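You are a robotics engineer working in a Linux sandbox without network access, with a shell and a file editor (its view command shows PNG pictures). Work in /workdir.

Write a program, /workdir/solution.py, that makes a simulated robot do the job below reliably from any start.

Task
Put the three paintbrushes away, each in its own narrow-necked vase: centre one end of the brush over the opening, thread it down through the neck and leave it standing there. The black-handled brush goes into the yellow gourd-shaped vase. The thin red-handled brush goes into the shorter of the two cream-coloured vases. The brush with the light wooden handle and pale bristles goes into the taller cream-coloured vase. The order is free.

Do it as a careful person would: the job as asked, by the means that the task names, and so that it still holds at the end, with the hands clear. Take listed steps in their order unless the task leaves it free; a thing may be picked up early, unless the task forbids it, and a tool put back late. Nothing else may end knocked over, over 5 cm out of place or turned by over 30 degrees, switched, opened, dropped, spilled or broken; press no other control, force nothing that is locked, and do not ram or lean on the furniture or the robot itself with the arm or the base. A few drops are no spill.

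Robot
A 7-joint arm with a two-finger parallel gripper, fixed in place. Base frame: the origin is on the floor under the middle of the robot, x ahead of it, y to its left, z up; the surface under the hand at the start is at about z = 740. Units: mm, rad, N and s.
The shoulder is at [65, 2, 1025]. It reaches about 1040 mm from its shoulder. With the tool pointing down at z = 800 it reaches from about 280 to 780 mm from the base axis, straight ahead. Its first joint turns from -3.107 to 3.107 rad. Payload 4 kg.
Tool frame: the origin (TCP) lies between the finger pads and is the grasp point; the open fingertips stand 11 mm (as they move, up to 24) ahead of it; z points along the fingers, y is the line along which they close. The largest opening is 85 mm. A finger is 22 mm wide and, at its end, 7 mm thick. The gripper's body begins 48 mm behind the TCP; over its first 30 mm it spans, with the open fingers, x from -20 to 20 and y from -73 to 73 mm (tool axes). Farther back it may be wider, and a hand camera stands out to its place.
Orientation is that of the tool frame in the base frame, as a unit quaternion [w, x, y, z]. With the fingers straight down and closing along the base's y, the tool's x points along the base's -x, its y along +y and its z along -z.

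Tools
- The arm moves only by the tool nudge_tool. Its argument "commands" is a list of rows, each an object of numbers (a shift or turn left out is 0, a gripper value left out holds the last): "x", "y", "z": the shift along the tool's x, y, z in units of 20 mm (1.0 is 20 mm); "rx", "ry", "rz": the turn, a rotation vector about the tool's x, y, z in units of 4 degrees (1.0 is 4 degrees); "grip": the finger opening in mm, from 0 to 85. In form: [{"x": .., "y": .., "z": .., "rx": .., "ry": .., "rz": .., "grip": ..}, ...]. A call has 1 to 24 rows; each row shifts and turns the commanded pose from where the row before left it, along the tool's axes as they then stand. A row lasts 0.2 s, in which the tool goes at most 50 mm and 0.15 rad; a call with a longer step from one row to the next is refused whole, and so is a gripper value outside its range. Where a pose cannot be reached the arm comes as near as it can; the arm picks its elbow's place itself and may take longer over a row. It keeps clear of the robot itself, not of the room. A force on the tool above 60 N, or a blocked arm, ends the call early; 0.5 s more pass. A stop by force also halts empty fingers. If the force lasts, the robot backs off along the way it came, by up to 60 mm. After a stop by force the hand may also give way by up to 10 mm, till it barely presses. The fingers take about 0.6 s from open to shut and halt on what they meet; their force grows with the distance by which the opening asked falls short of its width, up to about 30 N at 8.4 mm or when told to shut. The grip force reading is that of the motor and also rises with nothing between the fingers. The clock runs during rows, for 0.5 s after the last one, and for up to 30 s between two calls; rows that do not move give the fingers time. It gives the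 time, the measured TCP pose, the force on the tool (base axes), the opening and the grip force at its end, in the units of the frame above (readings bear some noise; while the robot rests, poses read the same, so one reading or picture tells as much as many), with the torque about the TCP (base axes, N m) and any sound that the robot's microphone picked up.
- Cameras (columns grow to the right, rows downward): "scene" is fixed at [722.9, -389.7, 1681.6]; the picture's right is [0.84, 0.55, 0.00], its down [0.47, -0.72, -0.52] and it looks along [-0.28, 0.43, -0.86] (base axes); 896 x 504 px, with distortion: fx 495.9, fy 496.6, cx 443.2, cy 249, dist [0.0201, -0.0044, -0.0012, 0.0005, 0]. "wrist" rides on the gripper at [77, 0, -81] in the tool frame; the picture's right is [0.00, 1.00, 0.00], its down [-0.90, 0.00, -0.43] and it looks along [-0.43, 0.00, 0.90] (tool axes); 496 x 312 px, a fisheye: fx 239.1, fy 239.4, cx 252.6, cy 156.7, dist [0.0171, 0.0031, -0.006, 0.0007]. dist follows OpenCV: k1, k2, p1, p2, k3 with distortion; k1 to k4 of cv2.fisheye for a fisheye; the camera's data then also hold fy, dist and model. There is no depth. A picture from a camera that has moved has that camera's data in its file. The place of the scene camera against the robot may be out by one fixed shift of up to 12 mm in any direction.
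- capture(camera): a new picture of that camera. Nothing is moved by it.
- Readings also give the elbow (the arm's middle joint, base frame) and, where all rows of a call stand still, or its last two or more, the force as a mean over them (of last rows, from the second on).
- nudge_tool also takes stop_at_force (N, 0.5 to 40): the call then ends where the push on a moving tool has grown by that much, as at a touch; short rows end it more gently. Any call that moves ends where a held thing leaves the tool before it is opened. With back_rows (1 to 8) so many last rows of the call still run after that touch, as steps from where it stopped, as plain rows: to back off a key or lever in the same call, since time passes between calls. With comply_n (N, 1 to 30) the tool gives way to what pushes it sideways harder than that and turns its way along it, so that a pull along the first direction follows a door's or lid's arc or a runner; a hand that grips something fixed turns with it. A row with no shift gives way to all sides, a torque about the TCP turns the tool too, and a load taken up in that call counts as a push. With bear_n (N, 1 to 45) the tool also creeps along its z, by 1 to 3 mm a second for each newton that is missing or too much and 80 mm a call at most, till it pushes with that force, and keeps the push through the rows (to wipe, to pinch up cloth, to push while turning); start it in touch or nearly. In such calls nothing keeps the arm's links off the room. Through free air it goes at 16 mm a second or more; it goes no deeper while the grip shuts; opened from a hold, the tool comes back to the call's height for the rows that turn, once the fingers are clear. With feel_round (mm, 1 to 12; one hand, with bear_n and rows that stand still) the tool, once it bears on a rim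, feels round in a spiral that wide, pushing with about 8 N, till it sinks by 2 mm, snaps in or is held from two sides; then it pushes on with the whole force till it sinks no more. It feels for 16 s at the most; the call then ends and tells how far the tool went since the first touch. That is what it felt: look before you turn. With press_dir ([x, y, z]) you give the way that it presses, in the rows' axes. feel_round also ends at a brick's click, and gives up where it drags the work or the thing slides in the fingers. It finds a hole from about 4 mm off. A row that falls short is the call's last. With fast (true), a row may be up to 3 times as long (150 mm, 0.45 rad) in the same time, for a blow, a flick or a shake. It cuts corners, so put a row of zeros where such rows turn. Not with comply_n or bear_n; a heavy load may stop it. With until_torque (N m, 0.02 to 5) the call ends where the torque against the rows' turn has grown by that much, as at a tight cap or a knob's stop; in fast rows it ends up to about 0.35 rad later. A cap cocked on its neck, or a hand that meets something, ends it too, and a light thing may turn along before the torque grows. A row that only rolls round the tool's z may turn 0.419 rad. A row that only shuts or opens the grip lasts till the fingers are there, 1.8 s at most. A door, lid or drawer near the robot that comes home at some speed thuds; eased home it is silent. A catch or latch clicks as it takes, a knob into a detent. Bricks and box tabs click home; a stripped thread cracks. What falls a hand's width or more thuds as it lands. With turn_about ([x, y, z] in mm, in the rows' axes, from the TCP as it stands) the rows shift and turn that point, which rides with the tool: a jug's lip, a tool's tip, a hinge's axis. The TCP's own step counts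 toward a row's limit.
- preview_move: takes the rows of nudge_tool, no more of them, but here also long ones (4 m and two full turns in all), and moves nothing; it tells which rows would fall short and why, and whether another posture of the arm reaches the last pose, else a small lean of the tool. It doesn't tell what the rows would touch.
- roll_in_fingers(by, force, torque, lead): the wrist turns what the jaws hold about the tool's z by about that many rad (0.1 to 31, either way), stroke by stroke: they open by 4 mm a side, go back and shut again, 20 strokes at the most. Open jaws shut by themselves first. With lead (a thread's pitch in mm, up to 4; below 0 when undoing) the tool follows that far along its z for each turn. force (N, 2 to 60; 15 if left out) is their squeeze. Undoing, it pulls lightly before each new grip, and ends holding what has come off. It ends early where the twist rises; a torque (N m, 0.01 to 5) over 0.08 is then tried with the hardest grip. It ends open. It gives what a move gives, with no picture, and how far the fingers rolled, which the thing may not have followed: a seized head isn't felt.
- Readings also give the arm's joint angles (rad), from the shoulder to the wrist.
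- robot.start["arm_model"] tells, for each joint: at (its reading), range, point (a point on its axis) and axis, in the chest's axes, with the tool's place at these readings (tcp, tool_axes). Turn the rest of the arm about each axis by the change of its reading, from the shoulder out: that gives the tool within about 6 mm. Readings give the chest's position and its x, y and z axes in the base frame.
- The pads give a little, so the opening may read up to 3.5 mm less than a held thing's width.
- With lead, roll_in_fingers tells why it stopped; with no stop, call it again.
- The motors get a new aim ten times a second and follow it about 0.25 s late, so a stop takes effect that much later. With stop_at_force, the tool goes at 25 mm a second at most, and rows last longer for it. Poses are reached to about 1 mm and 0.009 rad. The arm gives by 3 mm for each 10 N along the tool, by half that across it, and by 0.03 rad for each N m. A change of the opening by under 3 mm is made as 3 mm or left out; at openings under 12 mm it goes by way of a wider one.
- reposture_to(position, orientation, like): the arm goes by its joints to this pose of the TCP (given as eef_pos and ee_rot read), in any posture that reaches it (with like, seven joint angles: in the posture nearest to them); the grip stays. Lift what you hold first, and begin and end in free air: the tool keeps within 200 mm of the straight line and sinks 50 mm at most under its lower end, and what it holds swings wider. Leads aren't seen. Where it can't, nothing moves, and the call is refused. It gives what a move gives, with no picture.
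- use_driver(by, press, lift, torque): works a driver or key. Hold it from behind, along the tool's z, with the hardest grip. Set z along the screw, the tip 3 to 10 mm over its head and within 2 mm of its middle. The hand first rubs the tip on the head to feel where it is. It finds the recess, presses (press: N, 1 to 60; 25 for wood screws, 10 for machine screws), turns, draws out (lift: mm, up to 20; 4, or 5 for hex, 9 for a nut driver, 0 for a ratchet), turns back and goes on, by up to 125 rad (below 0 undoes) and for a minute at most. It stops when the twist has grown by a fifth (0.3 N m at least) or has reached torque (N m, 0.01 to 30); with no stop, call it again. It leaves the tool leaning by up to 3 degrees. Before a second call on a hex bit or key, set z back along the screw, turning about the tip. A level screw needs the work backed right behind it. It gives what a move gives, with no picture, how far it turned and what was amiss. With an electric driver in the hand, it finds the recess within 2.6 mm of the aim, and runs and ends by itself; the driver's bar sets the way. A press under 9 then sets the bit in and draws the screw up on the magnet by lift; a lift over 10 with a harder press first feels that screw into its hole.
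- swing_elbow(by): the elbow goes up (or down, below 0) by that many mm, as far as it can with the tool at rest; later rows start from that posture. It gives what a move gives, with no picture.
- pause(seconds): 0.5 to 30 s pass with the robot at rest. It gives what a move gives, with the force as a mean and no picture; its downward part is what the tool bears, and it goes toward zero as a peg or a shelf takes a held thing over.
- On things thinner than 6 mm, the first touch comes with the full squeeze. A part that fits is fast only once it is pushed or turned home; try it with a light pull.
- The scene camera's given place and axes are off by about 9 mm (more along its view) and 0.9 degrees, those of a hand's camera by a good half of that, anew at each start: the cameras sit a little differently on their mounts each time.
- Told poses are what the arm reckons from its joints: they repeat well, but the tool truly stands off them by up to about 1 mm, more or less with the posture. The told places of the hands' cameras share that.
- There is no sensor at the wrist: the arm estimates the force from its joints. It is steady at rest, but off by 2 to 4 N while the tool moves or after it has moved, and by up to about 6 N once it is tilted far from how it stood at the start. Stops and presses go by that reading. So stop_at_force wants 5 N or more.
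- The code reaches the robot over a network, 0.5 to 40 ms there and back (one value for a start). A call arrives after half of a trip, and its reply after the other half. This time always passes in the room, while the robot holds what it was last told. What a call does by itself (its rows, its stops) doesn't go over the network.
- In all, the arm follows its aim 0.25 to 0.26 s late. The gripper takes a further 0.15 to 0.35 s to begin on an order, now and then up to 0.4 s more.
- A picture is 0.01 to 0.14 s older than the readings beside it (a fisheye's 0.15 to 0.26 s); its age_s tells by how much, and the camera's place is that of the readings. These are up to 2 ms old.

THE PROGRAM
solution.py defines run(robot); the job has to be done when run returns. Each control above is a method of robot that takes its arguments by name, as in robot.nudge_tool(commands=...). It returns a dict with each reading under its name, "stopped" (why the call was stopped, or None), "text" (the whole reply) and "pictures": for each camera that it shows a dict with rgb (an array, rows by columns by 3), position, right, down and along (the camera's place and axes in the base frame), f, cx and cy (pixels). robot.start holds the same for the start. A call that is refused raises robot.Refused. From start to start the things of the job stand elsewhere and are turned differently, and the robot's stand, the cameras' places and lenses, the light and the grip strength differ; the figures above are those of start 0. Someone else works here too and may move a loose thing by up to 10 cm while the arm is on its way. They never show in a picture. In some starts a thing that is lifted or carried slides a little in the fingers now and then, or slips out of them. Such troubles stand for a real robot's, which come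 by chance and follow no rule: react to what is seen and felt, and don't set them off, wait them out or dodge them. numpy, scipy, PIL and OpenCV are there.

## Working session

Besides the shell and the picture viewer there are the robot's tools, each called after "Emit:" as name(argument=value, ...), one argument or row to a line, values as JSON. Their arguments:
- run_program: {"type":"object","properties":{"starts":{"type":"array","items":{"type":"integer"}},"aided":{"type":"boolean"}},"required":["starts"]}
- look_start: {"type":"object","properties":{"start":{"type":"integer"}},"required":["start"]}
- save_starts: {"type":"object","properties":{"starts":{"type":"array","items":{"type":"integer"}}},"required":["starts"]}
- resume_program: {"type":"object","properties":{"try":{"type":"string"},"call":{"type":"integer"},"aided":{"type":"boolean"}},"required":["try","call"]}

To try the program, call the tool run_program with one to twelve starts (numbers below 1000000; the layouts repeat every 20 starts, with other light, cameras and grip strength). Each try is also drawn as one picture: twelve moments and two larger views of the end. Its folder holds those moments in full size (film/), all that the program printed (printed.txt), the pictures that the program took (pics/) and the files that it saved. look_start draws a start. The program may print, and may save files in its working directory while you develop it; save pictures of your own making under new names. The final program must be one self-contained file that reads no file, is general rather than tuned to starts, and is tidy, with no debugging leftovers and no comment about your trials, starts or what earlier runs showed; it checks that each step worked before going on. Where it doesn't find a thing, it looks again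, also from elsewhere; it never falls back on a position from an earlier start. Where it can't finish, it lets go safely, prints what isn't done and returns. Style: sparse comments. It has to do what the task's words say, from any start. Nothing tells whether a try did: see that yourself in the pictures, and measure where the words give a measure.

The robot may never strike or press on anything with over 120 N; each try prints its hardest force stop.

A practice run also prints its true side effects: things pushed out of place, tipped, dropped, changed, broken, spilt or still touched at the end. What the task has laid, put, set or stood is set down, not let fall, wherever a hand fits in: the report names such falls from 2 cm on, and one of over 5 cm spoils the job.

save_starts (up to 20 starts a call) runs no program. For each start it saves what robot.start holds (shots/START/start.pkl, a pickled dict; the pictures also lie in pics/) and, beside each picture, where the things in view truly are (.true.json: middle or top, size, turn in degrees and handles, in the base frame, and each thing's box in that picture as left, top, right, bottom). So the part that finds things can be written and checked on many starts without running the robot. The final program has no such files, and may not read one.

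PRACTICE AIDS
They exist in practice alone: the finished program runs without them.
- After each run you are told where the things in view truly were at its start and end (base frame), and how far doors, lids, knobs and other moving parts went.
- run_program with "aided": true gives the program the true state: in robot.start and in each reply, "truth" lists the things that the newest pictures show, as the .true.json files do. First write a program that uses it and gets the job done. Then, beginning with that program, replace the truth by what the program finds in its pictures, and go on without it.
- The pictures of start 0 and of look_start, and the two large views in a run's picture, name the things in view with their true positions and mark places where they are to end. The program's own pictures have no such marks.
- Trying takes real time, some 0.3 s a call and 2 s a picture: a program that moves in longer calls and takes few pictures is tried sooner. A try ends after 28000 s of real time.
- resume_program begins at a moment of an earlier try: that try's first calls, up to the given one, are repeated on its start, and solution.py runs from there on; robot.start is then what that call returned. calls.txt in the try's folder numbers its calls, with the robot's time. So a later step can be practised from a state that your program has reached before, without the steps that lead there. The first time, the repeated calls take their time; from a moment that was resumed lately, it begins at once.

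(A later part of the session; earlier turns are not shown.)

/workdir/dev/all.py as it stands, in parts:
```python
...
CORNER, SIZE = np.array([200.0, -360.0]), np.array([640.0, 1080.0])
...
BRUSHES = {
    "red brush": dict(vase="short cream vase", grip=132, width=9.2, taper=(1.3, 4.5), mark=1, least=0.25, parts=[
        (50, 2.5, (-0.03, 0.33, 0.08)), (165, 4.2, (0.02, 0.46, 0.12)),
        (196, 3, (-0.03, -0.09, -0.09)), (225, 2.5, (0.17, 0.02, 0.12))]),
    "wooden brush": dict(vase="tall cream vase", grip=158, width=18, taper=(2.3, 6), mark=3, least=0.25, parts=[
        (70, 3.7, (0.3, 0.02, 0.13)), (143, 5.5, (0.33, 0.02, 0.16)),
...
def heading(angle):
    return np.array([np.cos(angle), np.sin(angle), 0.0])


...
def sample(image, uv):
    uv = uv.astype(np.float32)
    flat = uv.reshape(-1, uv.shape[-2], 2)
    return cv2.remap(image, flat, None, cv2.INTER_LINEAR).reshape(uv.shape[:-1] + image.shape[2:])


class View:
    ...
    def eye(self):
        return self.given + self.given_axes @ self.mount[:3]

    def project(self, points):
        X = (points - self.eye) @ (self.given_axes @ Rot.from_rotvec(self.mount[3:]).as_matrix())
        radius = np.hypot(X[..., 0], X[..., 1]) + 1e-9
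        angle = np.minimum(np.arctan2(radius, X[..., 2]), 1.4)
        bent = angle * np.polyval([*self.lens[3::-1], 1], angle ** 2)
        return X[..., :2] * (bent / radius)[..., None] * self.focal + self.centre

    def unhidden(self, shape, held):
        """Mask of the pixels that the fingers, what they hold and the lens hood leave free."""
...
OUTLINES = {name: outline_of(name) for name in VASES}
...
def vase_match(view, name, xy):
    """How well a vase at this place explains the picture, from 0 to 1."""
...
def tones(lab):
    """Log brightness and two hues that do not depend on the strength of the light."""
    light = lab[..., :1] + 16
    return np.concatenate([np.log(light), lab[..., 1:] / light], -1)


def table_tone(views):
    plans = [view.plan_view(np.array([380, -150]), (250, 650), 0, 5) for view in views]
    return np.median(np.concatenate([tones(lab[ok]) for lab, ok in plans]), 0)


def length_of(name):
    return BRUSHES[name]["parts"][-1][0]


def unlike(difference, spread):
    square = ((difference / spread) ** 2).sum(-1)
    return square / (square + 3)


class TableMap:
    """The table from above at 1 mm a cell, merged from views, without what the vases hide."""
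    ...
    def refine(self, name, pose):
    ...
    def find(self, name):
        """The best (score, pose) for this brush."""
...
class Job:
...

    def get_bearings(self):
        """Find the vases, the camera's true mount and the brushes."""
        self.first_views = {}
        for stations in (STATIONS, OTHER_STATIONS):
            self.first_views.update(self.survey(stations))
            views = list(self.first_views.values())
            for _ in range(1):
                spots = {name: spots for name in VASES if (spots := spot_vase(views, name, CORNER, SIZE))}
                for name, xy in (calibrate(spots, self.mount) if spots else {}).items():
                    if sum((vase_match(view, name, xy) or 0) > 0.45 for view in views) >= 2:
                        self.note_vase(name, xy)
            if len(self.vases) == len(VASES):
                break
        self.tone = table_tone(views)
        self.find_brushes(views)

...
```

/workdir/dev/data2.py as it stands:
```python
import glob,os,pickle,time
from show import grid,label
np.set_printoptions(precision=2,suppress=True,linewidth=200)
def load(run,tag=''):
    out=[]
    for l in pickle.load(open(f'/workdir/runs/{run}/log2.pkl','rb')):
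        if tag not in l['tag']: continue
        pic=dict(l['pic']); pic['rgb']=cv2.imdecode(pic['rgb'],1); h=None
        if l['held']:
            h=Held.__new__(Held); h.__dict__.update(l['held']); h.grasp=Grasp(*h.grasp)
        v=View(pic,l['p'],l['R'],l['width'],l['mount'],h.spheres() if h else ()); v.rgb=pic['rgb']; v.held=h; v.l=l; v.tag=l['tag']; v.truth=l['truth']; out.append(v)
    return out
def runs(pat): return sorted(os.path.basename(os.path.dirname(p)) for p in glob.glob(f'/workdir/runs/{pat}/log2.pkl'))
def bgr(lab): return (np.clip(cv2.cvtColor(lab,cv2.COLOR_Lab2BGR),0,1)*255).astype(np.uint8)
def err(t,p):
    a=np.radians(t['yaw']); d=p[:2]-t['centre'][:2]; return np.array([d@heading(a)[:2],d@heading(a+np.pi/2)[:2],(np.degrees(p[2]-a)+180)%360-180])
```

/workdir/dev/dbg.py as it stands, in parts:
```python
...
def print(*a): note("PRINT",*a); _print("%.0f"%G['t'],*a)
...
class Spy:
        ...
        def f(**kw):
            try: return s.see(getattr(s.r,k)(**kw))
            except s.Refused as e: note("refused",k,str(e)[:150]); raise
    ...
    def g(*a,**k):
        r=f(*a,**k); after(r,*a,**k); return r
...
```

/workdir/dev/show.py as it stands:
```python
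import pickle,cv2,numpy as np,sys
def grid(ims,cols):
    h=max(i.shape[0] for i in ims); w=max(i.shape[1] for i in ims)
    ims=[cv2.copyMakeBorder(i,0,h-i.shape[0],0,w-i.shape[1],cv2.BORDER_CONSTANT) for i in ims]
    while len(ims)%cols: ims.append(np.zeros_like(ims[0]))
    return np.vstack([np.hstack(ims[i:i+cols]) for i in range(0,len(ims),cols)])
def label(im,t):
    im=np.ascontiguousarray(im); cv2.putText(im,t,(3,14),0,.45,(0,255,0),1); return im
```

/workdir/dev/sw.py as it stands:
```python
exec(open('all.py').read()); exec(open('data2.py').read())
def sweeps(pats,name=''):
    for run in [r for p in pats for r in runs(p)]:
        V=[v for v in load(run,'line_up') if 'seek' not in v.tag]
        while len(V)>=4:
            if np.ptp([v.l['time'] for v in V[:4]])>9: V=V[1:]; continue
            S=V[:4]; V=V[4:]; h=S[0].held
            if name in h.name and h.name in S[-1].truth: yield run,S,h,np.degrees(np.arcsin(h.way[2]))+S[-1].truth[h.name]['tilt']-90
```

View /workdir/m0.png

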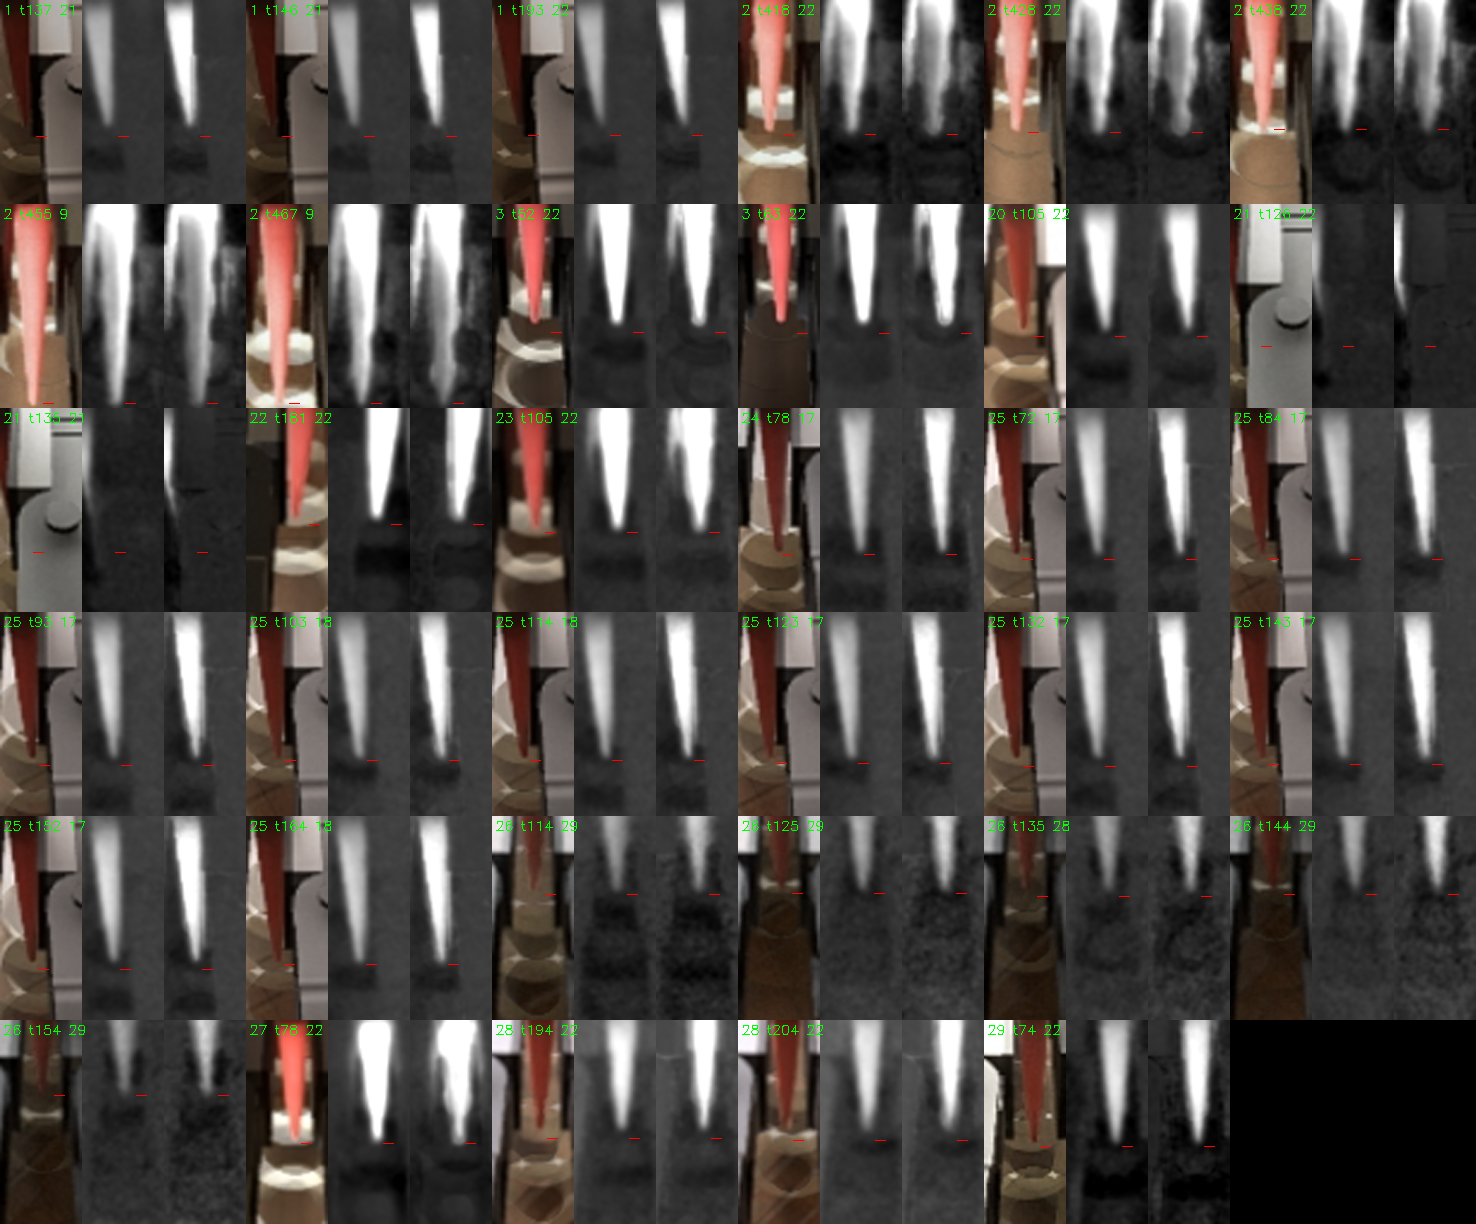

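```bash
cd /workdir/runs; grep -H -B1 CHEAT 007*/notes.txt | grep find | cut -c1-140; echo; grep -h "find" 007*/notes.txt | awk '{print $3,$5,$7}' | sort | awk '{k=$1" "$2; a[k]=a[k]" "$3} END{for(k in a) print k, a[k]}' | sort; sed -n '/===== red/,/end red/p' 007_start26/notes.txt | cut -c1-170
```

```text
007_start20/notes.txt-  50.9 find red brush (461, 461) 0.29 [-80.1   7.1 176.7] next 0.28
007_start22/notes.txt- 109.1 find wooden brush (461, 461) 0.28 [  4.  -17.3  11.4] next 0.21
007_start22/notes.txt- 162.8 find red brush (461, 461) 0.23 [  19.2   -3.9 -176.7] next 0.20
007_start23/notes.txt-  61.9 find red brush (461, 461) 0.32 [  7.5   6.6 -10.9] next 0.24
007_start23/notes.txt-  77.8 find red brush (461, 461) 0.25 [71.3 -2.8  0.1] next 0.11
007_start23/notes.txt-  87.0 find red brush (461, 461) 0.19 [ 133.1   -0.8 -176.1] next 0.18
007_start24/notes.txt- 114.0 find black brush (461, 461) 0.28 [ 24.3 -10.2  -6. ] next 0.19
007_start25/notes.txt- 193.1 find black brush (461, 461) 0.25 [ 58.2   1.4 178.6] next 0.24
007_start25/notes.txt- 202.2 find black brush (461, 461) 0.29 [19.9 11.1  1.9] next 0.23
007_start26/notes.txt-  32.7 find black brush (641, 1081) 0.35 [ 173.6 -527.7  114.8] next 0.32
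007_start26/notes.txt- 186.2 find black brush (461, 461) 0.24 [-32.6  -2.3 179.6] next 0.16
007_start27/notes.txt-  33.6 find wooden brush (641, 1081) 0.47 [ 115.  -228.7    7.3] next 0.42
007_start27/notes.txt- 165.6 find wooden brush (461, 461) 0.30 [-29.3  -1.6  -0.7] next 0.21
007_start27/notes.txt- 197.9 find wooden brush (461, 461) 0.35 [-14.5   3.2  -1. ] next 0.31
007_start28/notes.txt-  61.2 find wooden brush (461, 461) 0.26 [135.3 -56.7 136.3] next 0.13
007_start28/notes.txt- 234.7 find black brush (461, 461) 0.21 [ 101.8  -37.7 -137.6] next 0.18
007_start28/notes.txt- 243.7 find black brush (461, 461) 0.29 [ 14.1   4.  179.7] next 0.27

black (461,  0.21 0.24 0.25 0.28 0.29 0.29 0.30 0.34 0.35 0.37 0.38 0.39 0.39 0.40 0.40 0.40 0.40 0.41 0.42 0.42 0.42 0.44 0.46 0.50
black (641,  0.27 0.28 0.34 0.35 0.35 0.35 0.37 0.38 0.39 0.39 0.42 0.57
red (461,  0.19 0.23 0.25 0.29 0.32 0.39 0.40 0.42 0.43 0.43 0.45 0.46 0.49 0.49 0.49 0.50 0.50 0.53 0.53 0.53 0.56 0.56 0.56 0.56 0.60 0.61 0.61 0.61 0.62 0.64
red (641,  0.18 0.20 0.37 0.44 0.52 0.54 0.55 0.57 0.57 0.60 0.62 0.64
wooden (461,  0.26 0.28 0.30 0.30 0.35 0.47 0.48 0.51 0.51 0.52 0.52 0.54 0.54 0.54 0.54 0.54 0.55 0.55 0.55 0.55 0.55 0.55 0.55 0.55 0.56 0.56 0.57 0.57 0.59 0.59 0.60 0.61 0.62 0.63 0.64 0.64 0.64 0.67 0.67 0.67 0.68 0.71 0.72 0.72
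wooden (641,  0.47 0.52 0.54 0.55 0.56 0.57 0.57 0.57 0.60 0.62 0.62 0.64
  32.7 ===== red brush
  42.8 hover red brush (135.0, -1, 12) [ 0.1  0.7  0.4  1.4 -0.4  0.9 -2.6]
  43.8 find red brush (461, 461) 0.49 [ 1.1 -0.5 -0.4] next 0.34
  51.9 stop stopped in row 12: the force on the tool changed by as much as was asked; the commanded pose now lies on the r [668.4, -59.0, 765.4] [0.7, 1.0, 1.9]
  53.6 find red brush (461, 461) 0.43 [ 3.8  1.2 -1.6] next 0.32
  58.4 picked red brush 9.2
  64.5 stop stopped in row 4: the held thing left the tool; the commanded pose is now the measured one [439.9, 342.6, 787.6] [-0.8, 0.5, -0.4]
  64.5 PRINT red brush: it slipped out of the fingers
  74.3 find red brush (461, 461) 0.56 [0.5 0.2 0.3] next 0.29
  83.8 hover red brush (132, 1, 22) [ 0.8  0.8 -0.1  1.1  0.3  1.5  0.6]
  84.9 find red brush (461, 461) 0.46 [-1.5 -1.1  0. ] next 0.27
  92.6 stop stopped in row 12: the force on the tool changed by as much as was asked; the commanded pose now lies on the r [443.7, 344.3, 766.2] [0.2, 0.3, 2.1]
  94.4 find red brush (461, 461) 0.56 [-3.5  1.6  0.6] next 0.26
  99.0 picked red brush 9.2
 114.5 tip 6.08 angle 35.2 was 21.9 skew -0.006 centre err [ 1.3  0.  -3.5] tilt 97
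 125.1 tip 25.86 angle 30.4 was 35.2 skew -0.003 centre err [ 3.9  0.3 -3. ] tilt 84
 134.6 tip 12.66 angle 34.8 was 30.4 skew -0.003 centre err [ 2.5  0.5 -4.7] tilt 88
 144.0 tip 19.97 angle 30.4 was 34.8 skew -0.006 centre err [ 3.5  0.2 -3.6] tilt 84
 153.8 tip 11.90 angle 34.4 was 30.4 skew -0.006 centre err [ 3.1 -0.3 -4.9] tilt 89
 153.8 mouth short cream vase (np.float64(1.6463877849680104), array([2., 0.]), array([ 0.9, -0.1])) [ 0.9 -0.1]
 153.8 vase short cream vase [ 474.6 -176.8] [0.6 1.2]
 157.9 lower True [ 0.2  0.1 -0.3]
 160.5 lower True [ 0.8 -0.   0.6]
 162.8 lower True [-0.7  0.4 -1.1]
 166.1 vase short cream vase [ 474.6 -176.8] [0.6 1.2]
 169.8 end red brush [ 7.  7. 58.] 72
```

```bash
cd /workdir/dev; cat > v3.py <<'E'
exec(open('all.py').read()); exec(open('data2.py').read())
cases=[(20,50.9),(22,109.1),(22,162.8),(23,61.9),(23,77.8),(23,87.0),(24,114.0),(25,193.1),(25,202.2),(26,186.2),(27,165.6),(27,197.9),(28,234.7),(28,243.7)]
ims=[];cache={}
for s,t in cases:
    V=cache.setdefault(s,None) or load(f'007_start{s}'); cache[s]=V
    v=min(V,key=lambda v:abs(v.l['time']-t)); n=v.l['name']; T=v.truth[n]
    im=v.rgb[...,::-1].copy(); a=np.radians(T['yaw']); c=np.array(T['centre'],float)
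    for e,col in ((-1,(0,255,255)),(1,(255,0,255))):
        u=v.project(c+e*heading(a)*(length_of(n)/2+6)); cv2.circle(im,tuple(u.astype(int)),2,col,-1)
    ims.append(label(im,f'{s} {t} {n} z{v.p[2]:.0f}'))
cv2.imwrite('../m0.png',grid(ims,3))
E
python v3.py
```

```text
(no output)
```

View /workdir/m0.png

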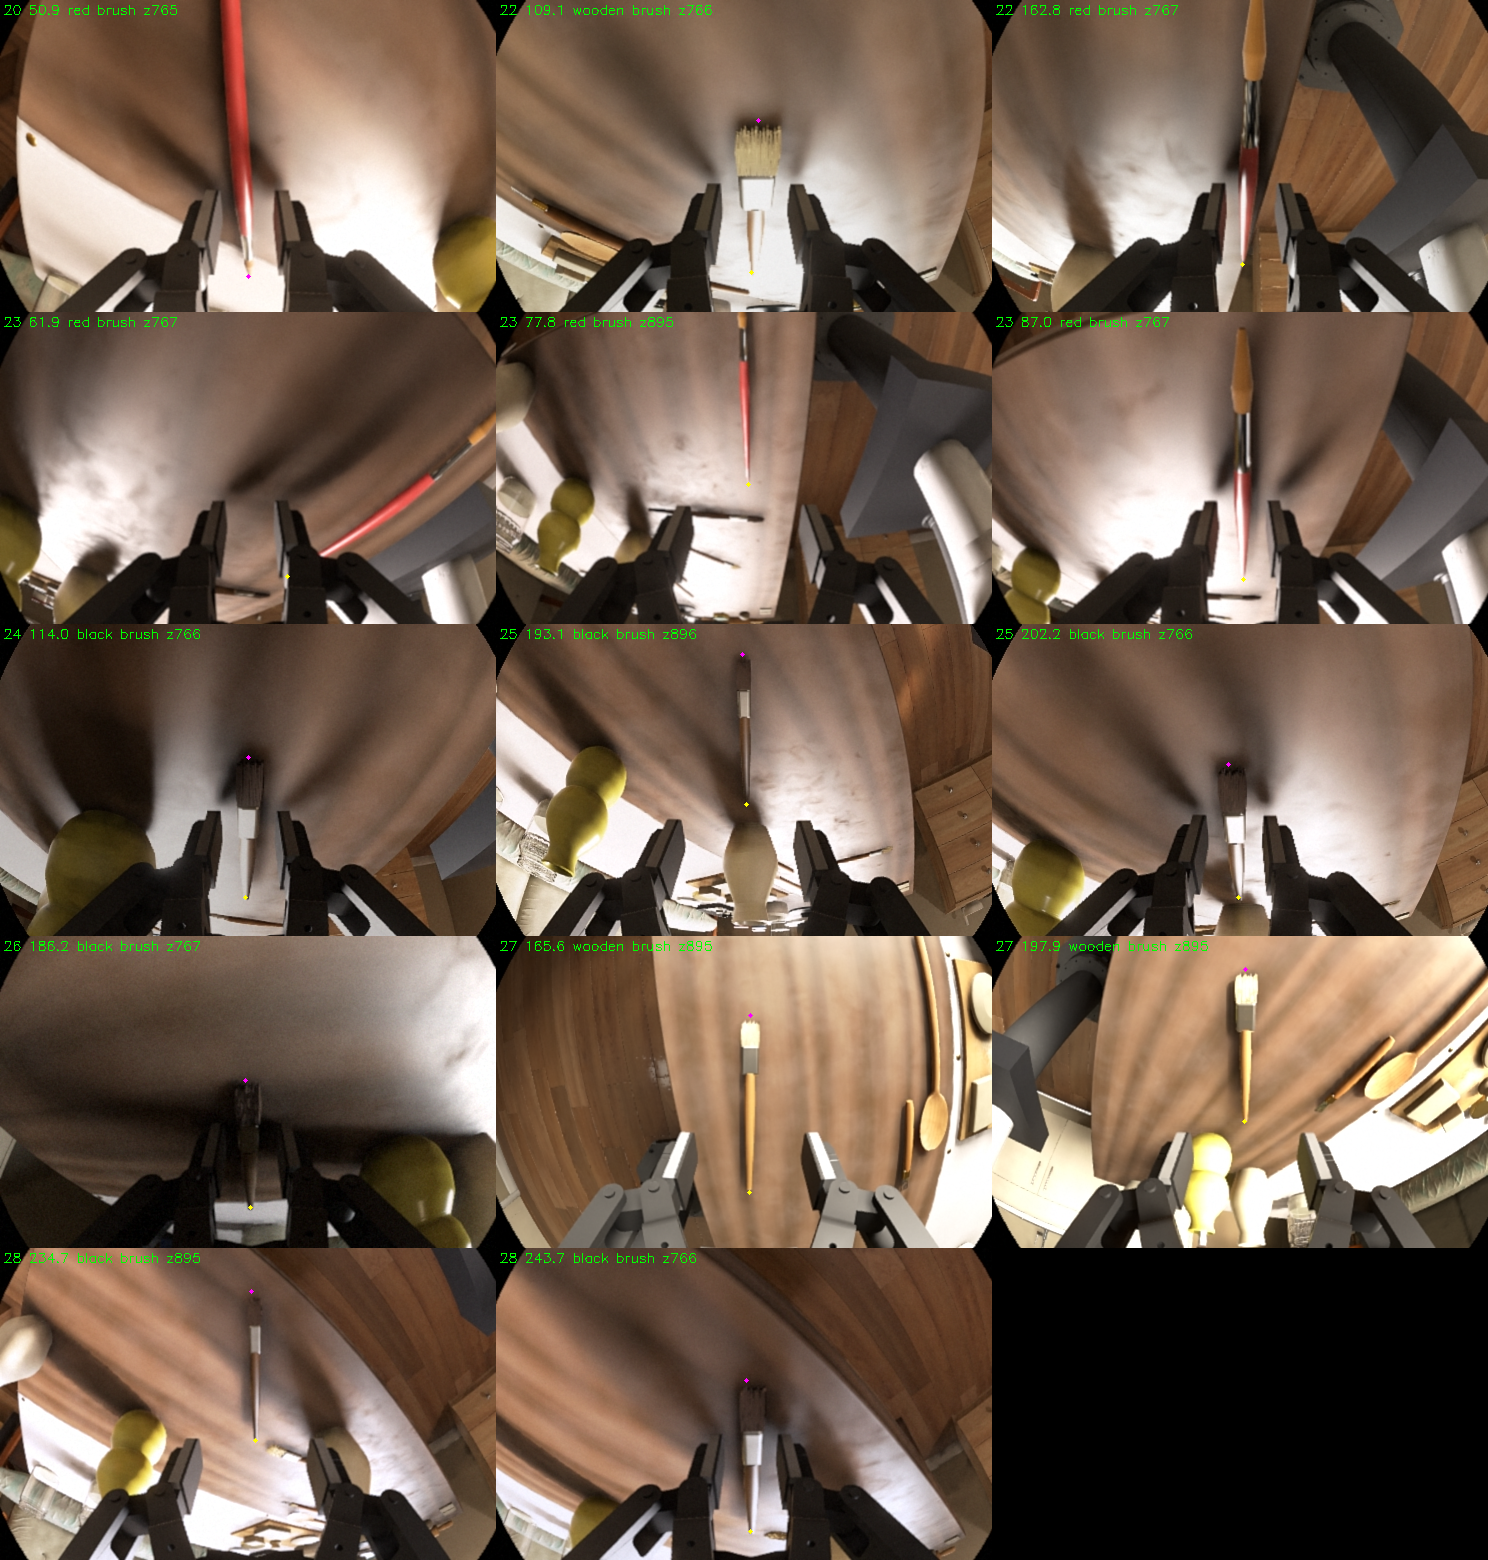

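```bash
cd /workdir/dev; cat > v4.py <<'E'
exec(open('all.py').read()); exec(open('data2.py').read())
def strip(m,pose,L,tone):
    s,t=np.meshgrid(np.arange(-15,240.),np.arange(-20,21.)); s=s-L/2
    c,n=np.cos(pose[2]),np.sin(pose[2])
    uv=np.stack([pose[1]-m.corner[1]+s*n+t*c,pose[0]-m.corner[0]+s*c-t*n],-1)
    T=sample(m.tones,uv)+tone; l=np.exp(T[...,:1]); lab=np.concatenate([l-16,T[...,1:]*l],-1).astype(np.float32)
    return bgr(lab)
ims=[]
for run in runs('006*')+runs('007*'):
    V=load(run,'get_bearings'); A=load(run)
    nxt=A[len(V)].l; T={}
    for v in V: v.mount=nxt['mount']; T.update(v.truth)
    tone=table_tone(V); ob={n:(xy,OUTLINES[n]) for n,xy in nxt['vases'].items()}
    m=TableMap(V,CORNER,SIZE,tone,ob)
    for n in BRUSHES:
        t=T.get(n)
        if t is None: ims+= [ims[-1]*0]*2; continue
        s,p=m.refine(n,np.array([*t['centre'][:2],np.radians(t['yaw'])]))
        ims.append(label(strip(m,p,length_of(n),tone),f'{run[9:]} {s:.2f}'))
        m.find(n); f=max([g for g in m.dbg if np.abs(err(t,g[1])).max()>25],key=lambda g:g[0],default=(0,p))
        ims.append(label(strip(m,f[1],length_of(n),tone),f'{f[0]:.2f}'))
cv2.imwrite('../m0.png',grid(ims,6))
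E
time python v4.py
```

```text
real	0m33.735s
user	0m33.094s
sys	0m1.658s
```

View /workdir/m0.png

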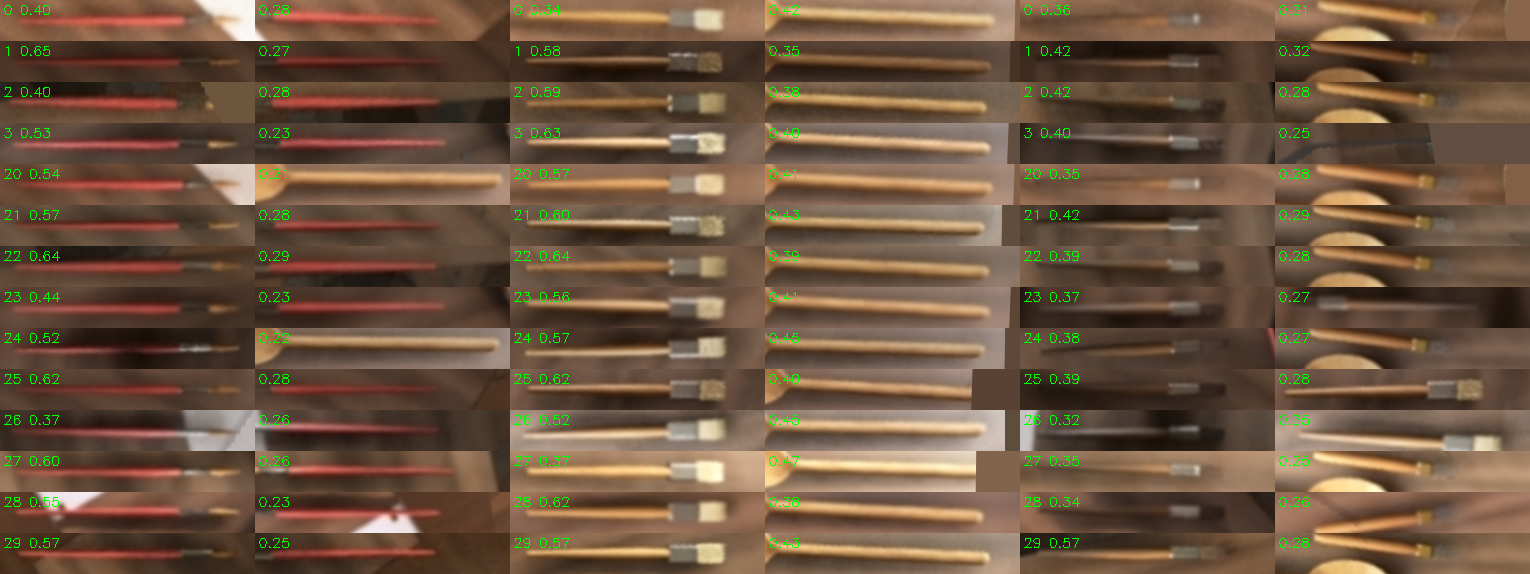

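```bash
cd /workdir; python - <<'E'
import glob,json,collections,numpy as np
D=collections.defaultdict(list)
for f in glob.glob('shots/*/**/*scene*.true.json',recursive=True):
    j=json.load(open(f)); j=j if isinstance(j,list) else j.get('things',j)
    for t in j:
        c=t.get('centre') or t.get('top'); D[t['name']].append([*c,*t['size']])
np.set_printoptions(precision=0,suppress=True,linewidth=200)
for n,a in D.items():
    a=np.array(a); print(f'{n:28s}',len(a),a[:,:3].min(0),a[:,:3].max(0),a[:,3:].mean(0))
E
ls shots | head -30 | tr '\n' ' '
```

```text
black engobe brush           20 [343.   1. 746.] [612. 369. 746.] [190.  12.  12.]
gourd vase                   20 [456. -68. 815.] [705. 235. 815.] [ 75.  73. 151.]
slatted pine stand           20 [1977. -865.  617.] [2077. -765.  617.] [360. 435. 593.]
art brush                    20 [ 341. -217.  744.] [693.  92. 744.] [225.   9.  10.]
bone-dry bud vase            20 [ 388. -224.  797.] [700.  45. 798.] [ 74.  72. 116.]
slip brush                   20 [326. 184. 746.] [566. 581. 746.] [200.  18.  12.]
oatmeal glazed vase          20 [442.  49. 815.] [707. 323. 815.] [ 86.  84. 151.]
0 1 10 11 12 13 14 15 16 17 18 19 2 3 4 5 6 7 8 9 
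```

View /workdir/runs/007_start21/film/11_343s.png

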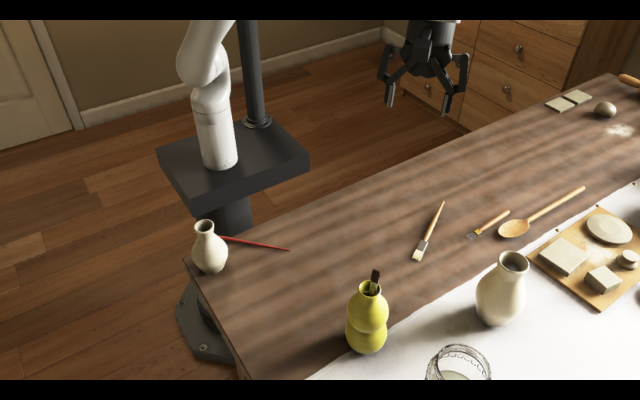

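```bash
cd /workdir/runs; awk '{print}' 007_start21/calls.txt | grep -n -E " 1(4[6-9]|5[0-9])\.[0-9]" | cut -c1-260 | head -20; grep -H moved 005*/notes.txt 006*/notes.txt 007*/notes.txt 2>/dev/null | cut -c1-150 | head -50
```

```text
109:109 146.4 s nudge_tool
110:110 148.1 s nudge_tool
111:111 149.8 s nudge_tool
112:112 150.5 s nudge_tool
113:113 153.2 s reposture_to
114:114 157.9 s reposture_to
115:115 158.9 s pause
116:116 158.9 s capture
005_start1/notes.txt:refused it found no way there; nothing moved
005_start1/notes.txt:refused it found no way there; nothing moved
005_start3/notes.txt:moved, skip
005_start4/notes.txt:moved, skip
005_start9/notes.txt:moved, skip
006_start0/notes.txt:  37.7 PRINT red brush: it was moved
006_start0/notes.txt:  66.2 PRINT red brush: it was moved
006_start0/notes.txt:  89.6 PRINT red brush: it was moved
006_start0/notes.txt: 113.3 PRINT red brush: it was moved
006_start0/notes.txt: 140.6 PRINT red brush: it was moved
006_start0/notes.txt: 167.6 PRINT red brush: it was moved
006_start0/notes.txt: 191.5 PRINT red brush: it was moved
006_start0/notes.txt: 215.1 PRINT red brush: it was moved
006_start0/notes.txt: 238.3 PRINT red brush: it was moved
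006_start0/notes.txt: 266.5 PRINT red brush: it was moved
006_start0/notes.txt: 540.5 PRINT red brush: it was moved
006_start0/notes.txt: 566.3 PRINT red brush: it was moved
006_start0/notes.txt: 594.2 PRINT red brush: it was moved
006_start0/notes.txt: 621.9 PRINT red brush: it was moved
006_start0/notes.txt: 645.6 PRINT red brush: it was moved
006_start0/notes.txt: 673.6 PRINT red brush: it was moved
006_start0/notes.txt: 697.5 PRINT red brush: it was moved
006_start0/notes.txt: 723.2 PRINT red brush: it was moved
006_start0/notes.txt: 750.4 PRINT red brush: it was moved
006_start0/notes.txt: 779.3 PRINT red brush: it was moved
006_start0/notes.txt: 951.8 PRINT red brush: it was moved
006_start0/notes.txt: 978.2 PRINT red brush: it was moved
006_start0/notes.txt:1001.8 PRINT red brush: it was moved
006_start0/notes.txt:1029.6 PRINT red brush: it was moved
006_start0/notes.txt:1053.4 PRINT red brush: it was moved
006_start0/notes.txt:1077.2 PRINT red brush: it was moved
006_start0/notes.txt:1100.8 PRINT red brush: it was moved
006_start0/notes.txt:1124.6 PRINT red brush: it was moved
006_start0/notes.txt:1149.6 PRINT red brush: it was moved
006_start0/notes.txt:1176.7 PRINT red brush: it was moved
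006_start1/notes.txt: 205.4 moved red brush [391.0, -151.0, 859.0] [397.0, -157.0, 855.0] -28.0 90
006_start2/notes.txt:  96.3 PRINT wooden brush: it was moved
006_start2/notes.txt: 127.9 PRINT wooden brush: it was moved
006_start2/notes.txt: 159.8 PRINT wooden brush: it was moved
006_start2/notes.txt: 229.5 PRINT wooden brush: it was moved
006_start2/notes.txt: 258.8 PRINT wooden brush: it was moved
006_start2/notes.txt: 286.7 PRINT wooden brush: it was moved
006_start2/notes.txt: 342.4 moved wooden brush [529.0, 408.0, 746.0] [550.0, 473.0, 746.0] -120.0 2
006_start2/notes.txt: 343.9 moved wooden brush [550.0, 473.0, 746.0] [554.0, 482.0, 746.0] -120.0 2
006_start2/notes.txt: 348.3 PRINT wooden brush: it was moved
006_start2/notes.txt: 376.3 PRINT wooden brush: it was moved
006_start2/notes.txt: 443.1 moved short cream vase [642.0, -209.0, 797.0] [636.0, -204.0, 800.0] 119.0 7
006_start2/notes.txt: 444.2 moved short cream vase [636.0, -204.0, 800.0] [642.0, -209.0, 797.0] 119.0 0
006_start2/notes.txt: 470.7 moved short cream vase [642.0, -209.0, 797.0] [645.0, -209.0, 799.0] 117.0 3
006_start2/notes.txt: 471.4 moved short cream vase [645.0, -209.0, 799.0] [642.0, -209.0, 797.0] 116.0 0
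```

```bash
cd /workdir/dev; cat > v5.py <<'E'
exec(open('all.py').read()); exec(open('data2.py').read())
import collections
R=collections.defaultdict(list); rng=np.random.default_rng(0)
for run in runs('007*'):
    for v in load(run):
        if 'get_bearings' in v.tag: continue
        kind='hover' if v.tag.endswith('pick/picture') and v.p[2]>800 else 'low' if v.tag.endswith('pick/picture') else 'sweep' if v.tag.endswith('line_up/picture') else 'look'
        for n,xy in v.l['vases'].items():
            if np.linalg.norm(xy-v.truth[n]['centre'][:2])>8 or np.linalg.norm(xy-v.eye[:2])>350: continue
            m=vase_match(v,n,xy); a=rng.uniform(0,6.3); f=vase_match(v,n,xy+rng.uniform(40,100)*heading(a)[:2])
            R[kind,n in v.l['filled']].append((np.nan if m is None else m,np.nan if f is None else f))
for k,a in sorted(R.items()):
    a=np.array(a); print(k,len(a),'seen',np.mean(~np.isnan(a[:,0])).round(2),'true',np.nanpercentile(a[:,0],[0,2,5,10,50]),'false',np.nanpercentile(a[:,1],[50,90,98,100]))
E
time python v5.py
```

```text
('look', False) 496 seen 0.26 true [0.17 0.37 0.4  0.43 0.59] false [0.12 0.2  0.25 0.3 ]
('look', True) 325 seen 0.5 true [0.   0.   0.33 0.43 0.58] false [0.09 0.19 0.22 0.25]
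real	0m13.500s
user	0m12.583s
sys	0m1.161s
```

```bash
cd /workdir/dev; sed -i "s#pick/picture#pick#g; s#line_up/picture#line_up#" v5.py; cat >> v5.py <<'E'
E
sed -i "s#            R\[kind#            if m is not None and m<.33: print(run,v.l['time'],kind,n,'%.2f'%m,n in v.l['filled'],v.eye[:2]-xy,v.eye[2]-739)\n            R[kind#" v5.py; time python v5.py
```

```text
007_start20 77.5 hover gourd vase 0.28 False [-127.13  127.21] 198.34438399913654
007_start27 197.9 hover gourd vase 0.00 True [-117.69  321.33] 205.0684719250088
007_start27 261.9 look gourd vase 0.00 True [ 30.8  184.35] 456.60527585694217
007_start28 164.9 hover tall cream vase 0.17 False [ 85.96 175.86] 207.2632206495341
007_start28 290.2 look gourd vase 0.00 True [-118.64  212.85] 457.1087411062333
007_start28 308.8 look gourd vase 0.00 True [-29.65 197.73] 457.2187580933555
007_start28 320.0 look gourd vase 0.00 True [-11.14 187.36] 457.22433168244515
007_start28 408.9 look gourd vase 0.00 True [-28.81 197.81] 457.21393968473944
007_start28 420.4 look gourd vase 0.00 True [-11.44 186.14] 456.915150445938
('hover', False) 57 seen 0.32 true [0.17 0.2  0.26 0.34 0.44] false [0.09 0.22 0.28 0.3 ]
('hover', True) 19 seen 0.16 true [0.   0.02 0.04 0.08 0.39] false [0.13 0.18 0.19 0.19]
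('look', False) 69 seen 0.62 true [0.42 0.42 0.42 0.43 0.54] false [0.14 0.18 0.2  0.21]
('look', True) 184 seen 0.77 true [0.   0.   0.33 0.45 0.59] false [0.09 0.2  0.23 0.25]
('low', False) 57 seen 0.0 true [nan nan nan nan nan] false [nan nan nan nan]
('low', True) 19 seen 0.0 true [nan nan nan nan nan] false [nan nan nan nan]
('sweep', False) 313 seen 0.22 true [0.45 0.48 0.51 0.54 0.64] false [0.   0.2  0.25 0.26]
('sweep', True) 103 seen 0.17 true [0.41 0.42 0.42 0.43 0.55] false [0.08 0.18 0.21 0.21]
numpy/lib/_nanfunctions_impl.py:1406: RuntimeWarning: All-NaN slice encountered
  return _nanquantile_unchecked(

real	0m12.870s
user	0m12.054s
sys	0m1.289s
```

```bash
cd /workdir/dev; cat > v6.py <<'E'
exec(open('sw.py').read())
def way_of(angle,skew=0): return np.stack([-np.cos(angle),skew+0*angle,np.sin(angle)],-1)
def marks(h,view,angles):
    out=np.arange(6,length_of(h.name)-h.grasp.along+3,0.25)
    tone=cv2.GaussianBlur(tones(view.lab),(0,0),sigmaX=3,sigmaY=1)
    edges=unlike(np.gradient(tone,axis=0),np.float32([.12,.02,.03]))
    e=sample(edges,view.project(view.p+(h.pinch-out[:,None]*way_of(angles)[:,None])@view.R.T))
    e=e-e.mean(1,keepdims=True)
    return e/np.linalg.norm(e,axis=1,keepdims=True)
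def drift(h,ref,a0,view):
    angles=a0+np.radians(np.arange(-20,20.1,.25))
    c=marks(h,view,angles)@marks(h,ref,np.array([a0]))[0]
    return np.degrees(angles[c.argmax()]),c.max(),c[80]
def red_tip(h,views):
    view=views[-1]
    cue=np.mean([v.lab@np.float32([0,1,-.5]) for v in views],0)
    angle,skew=(a.ravel() for a in np.meshgrid(h.grasp.lean+np.radians(np.arange(-16,32,.4)),np.arange(-.03,.031,.003)))
    ways=way_of(angle,skew)
    along=np.linspace(0,h.grasp.along-35,50)
    points=view.p+(h.pinch+(h.grasp.along-along)[:,None]*ways[:,None])@view.R.T
    uv=view.project(points)
    half=np.interp(along,(0,120),BRUSHES[h.name]["taper"])*view.focal[0]/np.linalg.norm(points-view.eye,axis=2)
    inner=sample(cue,uv); ridge=0
    for side in (1,-1):
        ridge=ridge+np.clip((inner-sample(cue,uv+side*(half+2.5)[...,None]*[1,0]))/10,0,.5)
    rows=-np.gradient(uv[...,1],axis=1)
    score=((ridge-.4)*rows).sum(1)-2000*skew**2; i=score.argmax()
    free=view.unhidden(view.free.shape,()); d=cv2.distanceTransform(free.astype(np.uint8),cv2.DIST_L2,3)
    return score.max(),np.degrees(angle[i]),skew[i],sample(d,uv[i][None])[0,0]
cache={}
for run,S,h,true in sweeps(['006*','007*']):
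    if run not in cache: cache={run:[v for v in load(run) if v.tag.endswith('pick') and v.p[2]<800]}
    refs=[v for v in cache[run] if v.l['time']<S[0].l['time']]
    s=f'{run} {h.name[:5]} t{S[0].l["time"]:.0f} true {true:5.1f} '
    if refs:
        a0=h.grasp.lean-np.radians(0 if 'red' in h.name else 2)
        s+='drift %5.1f c %.2f c0 %.2f | '%drift(h,refs[-1],a0,S[-1])
    s+='sweep %5.1f c %.2f %.2f | '%drift(h,S[0],np.radians(true),S[-1])
    if 'red' in h.name: s+='tip %.0f %.1f %.3f clear %.1f'%red_tip(h,S)
    print(s)
E
time python v6.py
```

```text
006_start0 black t467 true  19.7 drift  17.2 c 0.89 c0 0.78 | sweep  20.7 c 0.95 0.93 | 
006_start0 black t478 true  19.5 drift  18.2 c 0.90 c0 0.84 | sweep  19.2 c 0.98 0.98 | 
006_start1 black t76 true  20.5 drift  22.8 c 0.80 c0 0.61 | sweep  19.8 c 0.99 0.97 | 
006_start1 red b t131 true  21.5 drift  22.2 c 0.92 c0 0.91 | sweep  21.2 c 0.98 0.98 | tip 23 24.0 -0.003 clear 1.8
006_start1 red b t140 true  21.5 drift  22.8 c 0.93 c0 0.85 | sweep  21.7 c 0.97 0.97 | tip 23 23.6 -0.000 clear 2.2
006_start1 red b t187 true  21.8 drift  21.8 c 0.90 c0 0.89 | sweep  21.8 c 0.99 0.99 | tip 22 24.4 0.003 clear 1.8
006_start1 woode t271 true  21.0 drift  19.8 c 0.76 c0 0.75 | sweep  21.5 c 0.81 0.77 | 
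006_start2 black t54 true  19.6 drift  21.2 c 0.85 c0 0.81 | sweep  21.8 c 0.96 0.87 | 
006_start2 red b t413 true  21.7 drift  21.0 c 0.73 c0 0.71 | sweep  21.0 c 0.96 0.95 | tip 25 22.4 -0.000 clear 6.6
006_start2 red b t423 true  22.0 drift  23.2 c 0.85 c0 0.80 | sweep  23.2 c 0.95 0.89 | tip 24 21.6 -0.000 clear 5.9
006_start2 red b t432 true  22.5 drift  22.8 c 0.68 c0 0.66 | sweep  22.5 c 0.96 0.96 | tip 24 21.6 0.006 clear 5.3
006_start2 red b t449 true   9.5 drift   4.8 c 0.86 c0 -0.04 | sweep  10.7 c 0.98 0.95 | tip 37 9.2 0.009 clear 11.0
006_start2 red b t461 true   9.5 drift   2.2 c 0.90 c0 -0.08 | sweep   7.5 c 0.98 0.94 | tip 37 9.2 0.003 clear 11.0
006_start2 woode t691 true  20.9 drift  20.0 c 0.85 c0 0.85 | sweep  20.4 c 0.99 0.98 | 
006_start3 red b t47 true  22.3 drift  15.2 c 0.68 c0 0.08 | sweep  20.1 c 0.96 0.79 | tip 24 23.6 -0.012 clear 7.1
006_start3 red b t57 true  22.0 drift  14.5 c 0.70 c0 -0.01 | sweep  23.5 c 0.89 0.79 | tip 24 23.6 -0.012 clear 7.3
006_start3 woode t112 true  20.5 drift  17.2 c 0.82 c0 0.58 | sweep  21.7 c 0.89 0.77 | 
006_start3 black t226 true  25.0 drift  25.8 c 0.79 c0 0.24 | sweep  25.0 c 0.99 0.99 | 
006_start3 black t237 true  25.0 drift  28.2 c 0.89 c0 0.09 | sweep  24.8 c 0.99 0.99 | 
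007_start20 red b t99 true  22.0 drift  22.2 c 0.94 c0 0.94 | sweep  22.0 c 0.98 0.98 | tip 24 22.8 -0.000 clear 5.0
007_start20 woode t181 true  20.3 drift  23.2 c 0.82 c0 0.62 | sweep  19.5 c 0.95 0.93 | 
007_start20 black t266 true  20.1 drift  26.2 c 0.88 c0 0.33 | sweep  19.9 c 0.97 0.97 | 
007_start21 black t64 true  20.0 drift  20.2 c 0.75 c0 0.75 | sweep  20.0 c 0.98 0.98 | 
007_start21 red b t120 true  21.8 drift  22.8 c 0.96 c0 0.92 | sweep  21.8 c 0.98 0.98 | tip 16 26.8 -0.030 clear 0.4
007_start21 red b t129 true  21.4 drift  22.8 c 0.96 c0 0.92 | sweep  21.1 c 0.98 0.98 | tip 13 23.2 -0.030 clear 1.1
007_start21 woode t213 true  21.1 drift  21.5 c 0.85 c0 0.75 | sweep  20.1 c 0.79 0.70 | 
007_start21 woode t223 true  20.6 drift  21.8 c 0.75 c0 0.71 | sweep  21.1 c 0.93 0.92 | 
007_start22 black t71 true  20.0 drift  33.5 c 0.65 c0 0.46 | sweep  19.0 c 0.99 0.93 | 
007_start22 woode t121 true  20.3 drift  19.2 c 0.90 c0 0.89 | sweep  18.5 c 0.87 0.82 | 
007_start22 red b t175 true  21.9 drift  22.2 c 0.98 c0 0.98 | sweep  22.2 c 0.99 0.98 | tip 25 22.8 -0.009 clear 6.2
007_start23 red b t99 true  21.8 drift  20.8 c 0.89 c0 0.80 | sweep  22.3 c 0.99 0.98 | tip 26 22.0 -0.000 clear 7.1
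007_start23 woode t154 true  27.0 drift  32.0 c 0.72 c0 0.03 | sweep  29.3 c 0.89 0.59 | 
007_start23 woode t164 true  28.2 drift  31.5 c 0.89 c0 0.14 | sweep  29.4 c 0.95 0.87 | 
007_start23 black t247 true  21.1 drift  40.0 c 0.81 c0 0.01 | sweep  23.4 c 0.99 0.69 | 
007_start24 red b t72 true  16.9 drift  19.8 c 0.78 c0 0.57 | sweep  17.4 c 0.97 0.95 | tip 29 17.4 0.015 clear 5.6
007_start24 black t126 true  19.7 drift  21.5 c 0.82 c0 0.80 | sweep  20.9 c 0.92 0.90 | 
007_start24 woode t177 true  20.1 drift  20.2 c 0.63 c0 0.63 | sweep  19.3 c 0.93 0.92 | 
007_start25 red b t66 true  17.0 drift  18.2 c 0.91 c0 0.84 | sweep  17.8 c 0.99 0.95 | tip 28 18.2 0.006 clear 1.7
007_start25 red b t78 true  17.0 drift  17.3 c 0.90 c0 0.90 | sweep  16.7 c 0.98 0.97 | tip 27 18.2 0.006 clear 1.7
007_start25 red b t87 true  16.6 drift  18.0 c 0.90 c0 0.85 | sweep  17.3 c 0.98 0.95 | tip 28 18.2 0.006 clear 2.2
007_start25 red b t97 true  17.6 drift  17.8 c 0.92 c0 0.89 | sweep  17.8 c 0.99 0.99 | tip 27 18.2 0.006 clear 2.1
007_start25 red b t108 true  17.6 drift  17.5 c 0.89 c0 0.89 | sweep  16.6 c 0.97 0.91 | tip 27 18.2 0.006 clear 1.6
007_start25 red b t117 true  17.0 drift  17.5 c 0.92 c0 0.91 | sweep  17.2 c 0.98 0.98 | tip 27 18.2 0.006 clear 1.6
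007_start25 red b t126 true  16.6 drift  17.5 c 0.93 c0 0.92 | sweep  16.1 c 0.99 0.96 | tip 27 18.2 0.009 clear 1.1
007_start25 red b t135 true  17.0 drift  17.3 c 0.94 c0 0.93 | sweep  16.5 c 0.98 0.96 | tip 27 18.6 0.006 clear 1.8
007_start25 red b t146 true  16.6 drift  17.5 c 0.93 c0 0.91 | sweep  16.6 c 0.99 0.99 | tip 27 18.6 0.006 clear 1.7
007_start25 red b t158 true  17.6 drift  17.8 c 0.94 c0 0.91 | sweep  17.8 c 0.99 0.98 | tip 28 18.2 0.006 clear 1.9
007_start25 black t215 true  20.4 drift  20.8 c 0.64 c0 0.63 | sweep  21.6 c 0.95 0.87 | 
007_start25 woode t272 true  19.8 drift  21.0 c 0.74 c0 0.73 | sweep  20.3 c 0.94 0.93 | 
007_start26 red b t108 true  28.9 drift  31.7 c 0.77 c0 -0.08 | sweep  29.2 c 0.98 0.97 | tip 19 30.0 -0.003 clear 8.2
007_start26 red b t119 true  29.2 drift  26.5 c 0.71 c0 0.12 | sweep  29.4 c 0.97 0.97 | tip 19 30.0 -0.003 clear 7.0
007_start26 red b t128 true  28.4 drift  27.0 c 0.77 c0 0.11 | sweep  28.6 c 0.96 0.95 | tip 19 30.0 -0.003 clear 7.3
007_start26 red b t138 true  28.8 drift  26.2 c 0.79 c0 0.23 | sweep  28.5 c 0.97 0.96 | tip 19 30.0 -0.000 clear 6.7
007_start26 red b t148 true  29.4 drift  26.2 c 0.79 c0 0.22 | sweep  29.4 c 0.98 0.98 | tip 18 30.4 -0.003 clear 7.6
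007_start26 black t198 true  23.0 drift  26.2 c 0.40 c0 -0.16 | sweep  22.5 c 0.97 0.95 | 
007_start26 woode t256 true  30.0 drift  28.0 c 0.74 c0 0.20 | sweep  27.0 c 0.95 0.84 | 
007_start26 woode t267 true  29.8 drift  29.2 c 0.79 c0 -0.02 | sweep  29.6 c 0.96 0.96 | 
007_start27 red b t71 true  22.1 drift  22.8 c 0.97 c0 0.94 | sweep  22.9 c 0.96 0.93 | tip 24 22.4 0.006 clear 7.5
007_start27 black t127 true  19.2 drift  26.0 c 0.95 c0 0.36 | sweep  18.7 c 0.99 0.97 | 
007_start27 black t136 true  18.6 drift  27.0 c 0.95 c0 0.42 | sweep  19.1 c 0.98 0.96 | 
007_start27 woode t220 true  20.1 drift  24.0 c 0.76 c0 0.30 | sweep  27.4 c 0.66 0.50 | 
007_start28 red b t188 true  22.0 drift  17.2 c 0.84 c0 0.31 | sweep  22.5 c 0.91 0.90 | tip 24 23.6 0.003 clear 5.8
007_start28 red b t197 true  21.8 drift  16.0 c 0.72 c0 0.20 | sweep  21.5 c 0.80 0.80 | tip 23 24.0 0.003 clear 5.8
007_start28 black t259 true  16.2 drift  16.8 c 0.67 c0 0.66 | sweep  16.2 c 0.99 0.99 | 
007_start29 red b t68 true  21.9 drift  21.8 c 0.93 c0 0.92 | sweep  20.9 c 0.98 0.90 | tip 26 22.4 0.009 clear 8.5
007_start29 black t122 true  20.1 drift  18.8 c 0.78 c0 0.71 | sweep  20.3 c 0.92 0.91 | 
007_start29 woode t176 true  19.4 drift  25.0 c 0.77 c0 0.51 | sweep  19.9 c 0.71 0.70 | 
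real	0m13.992s
user	0m14.038s
sys	0m0.948s
```

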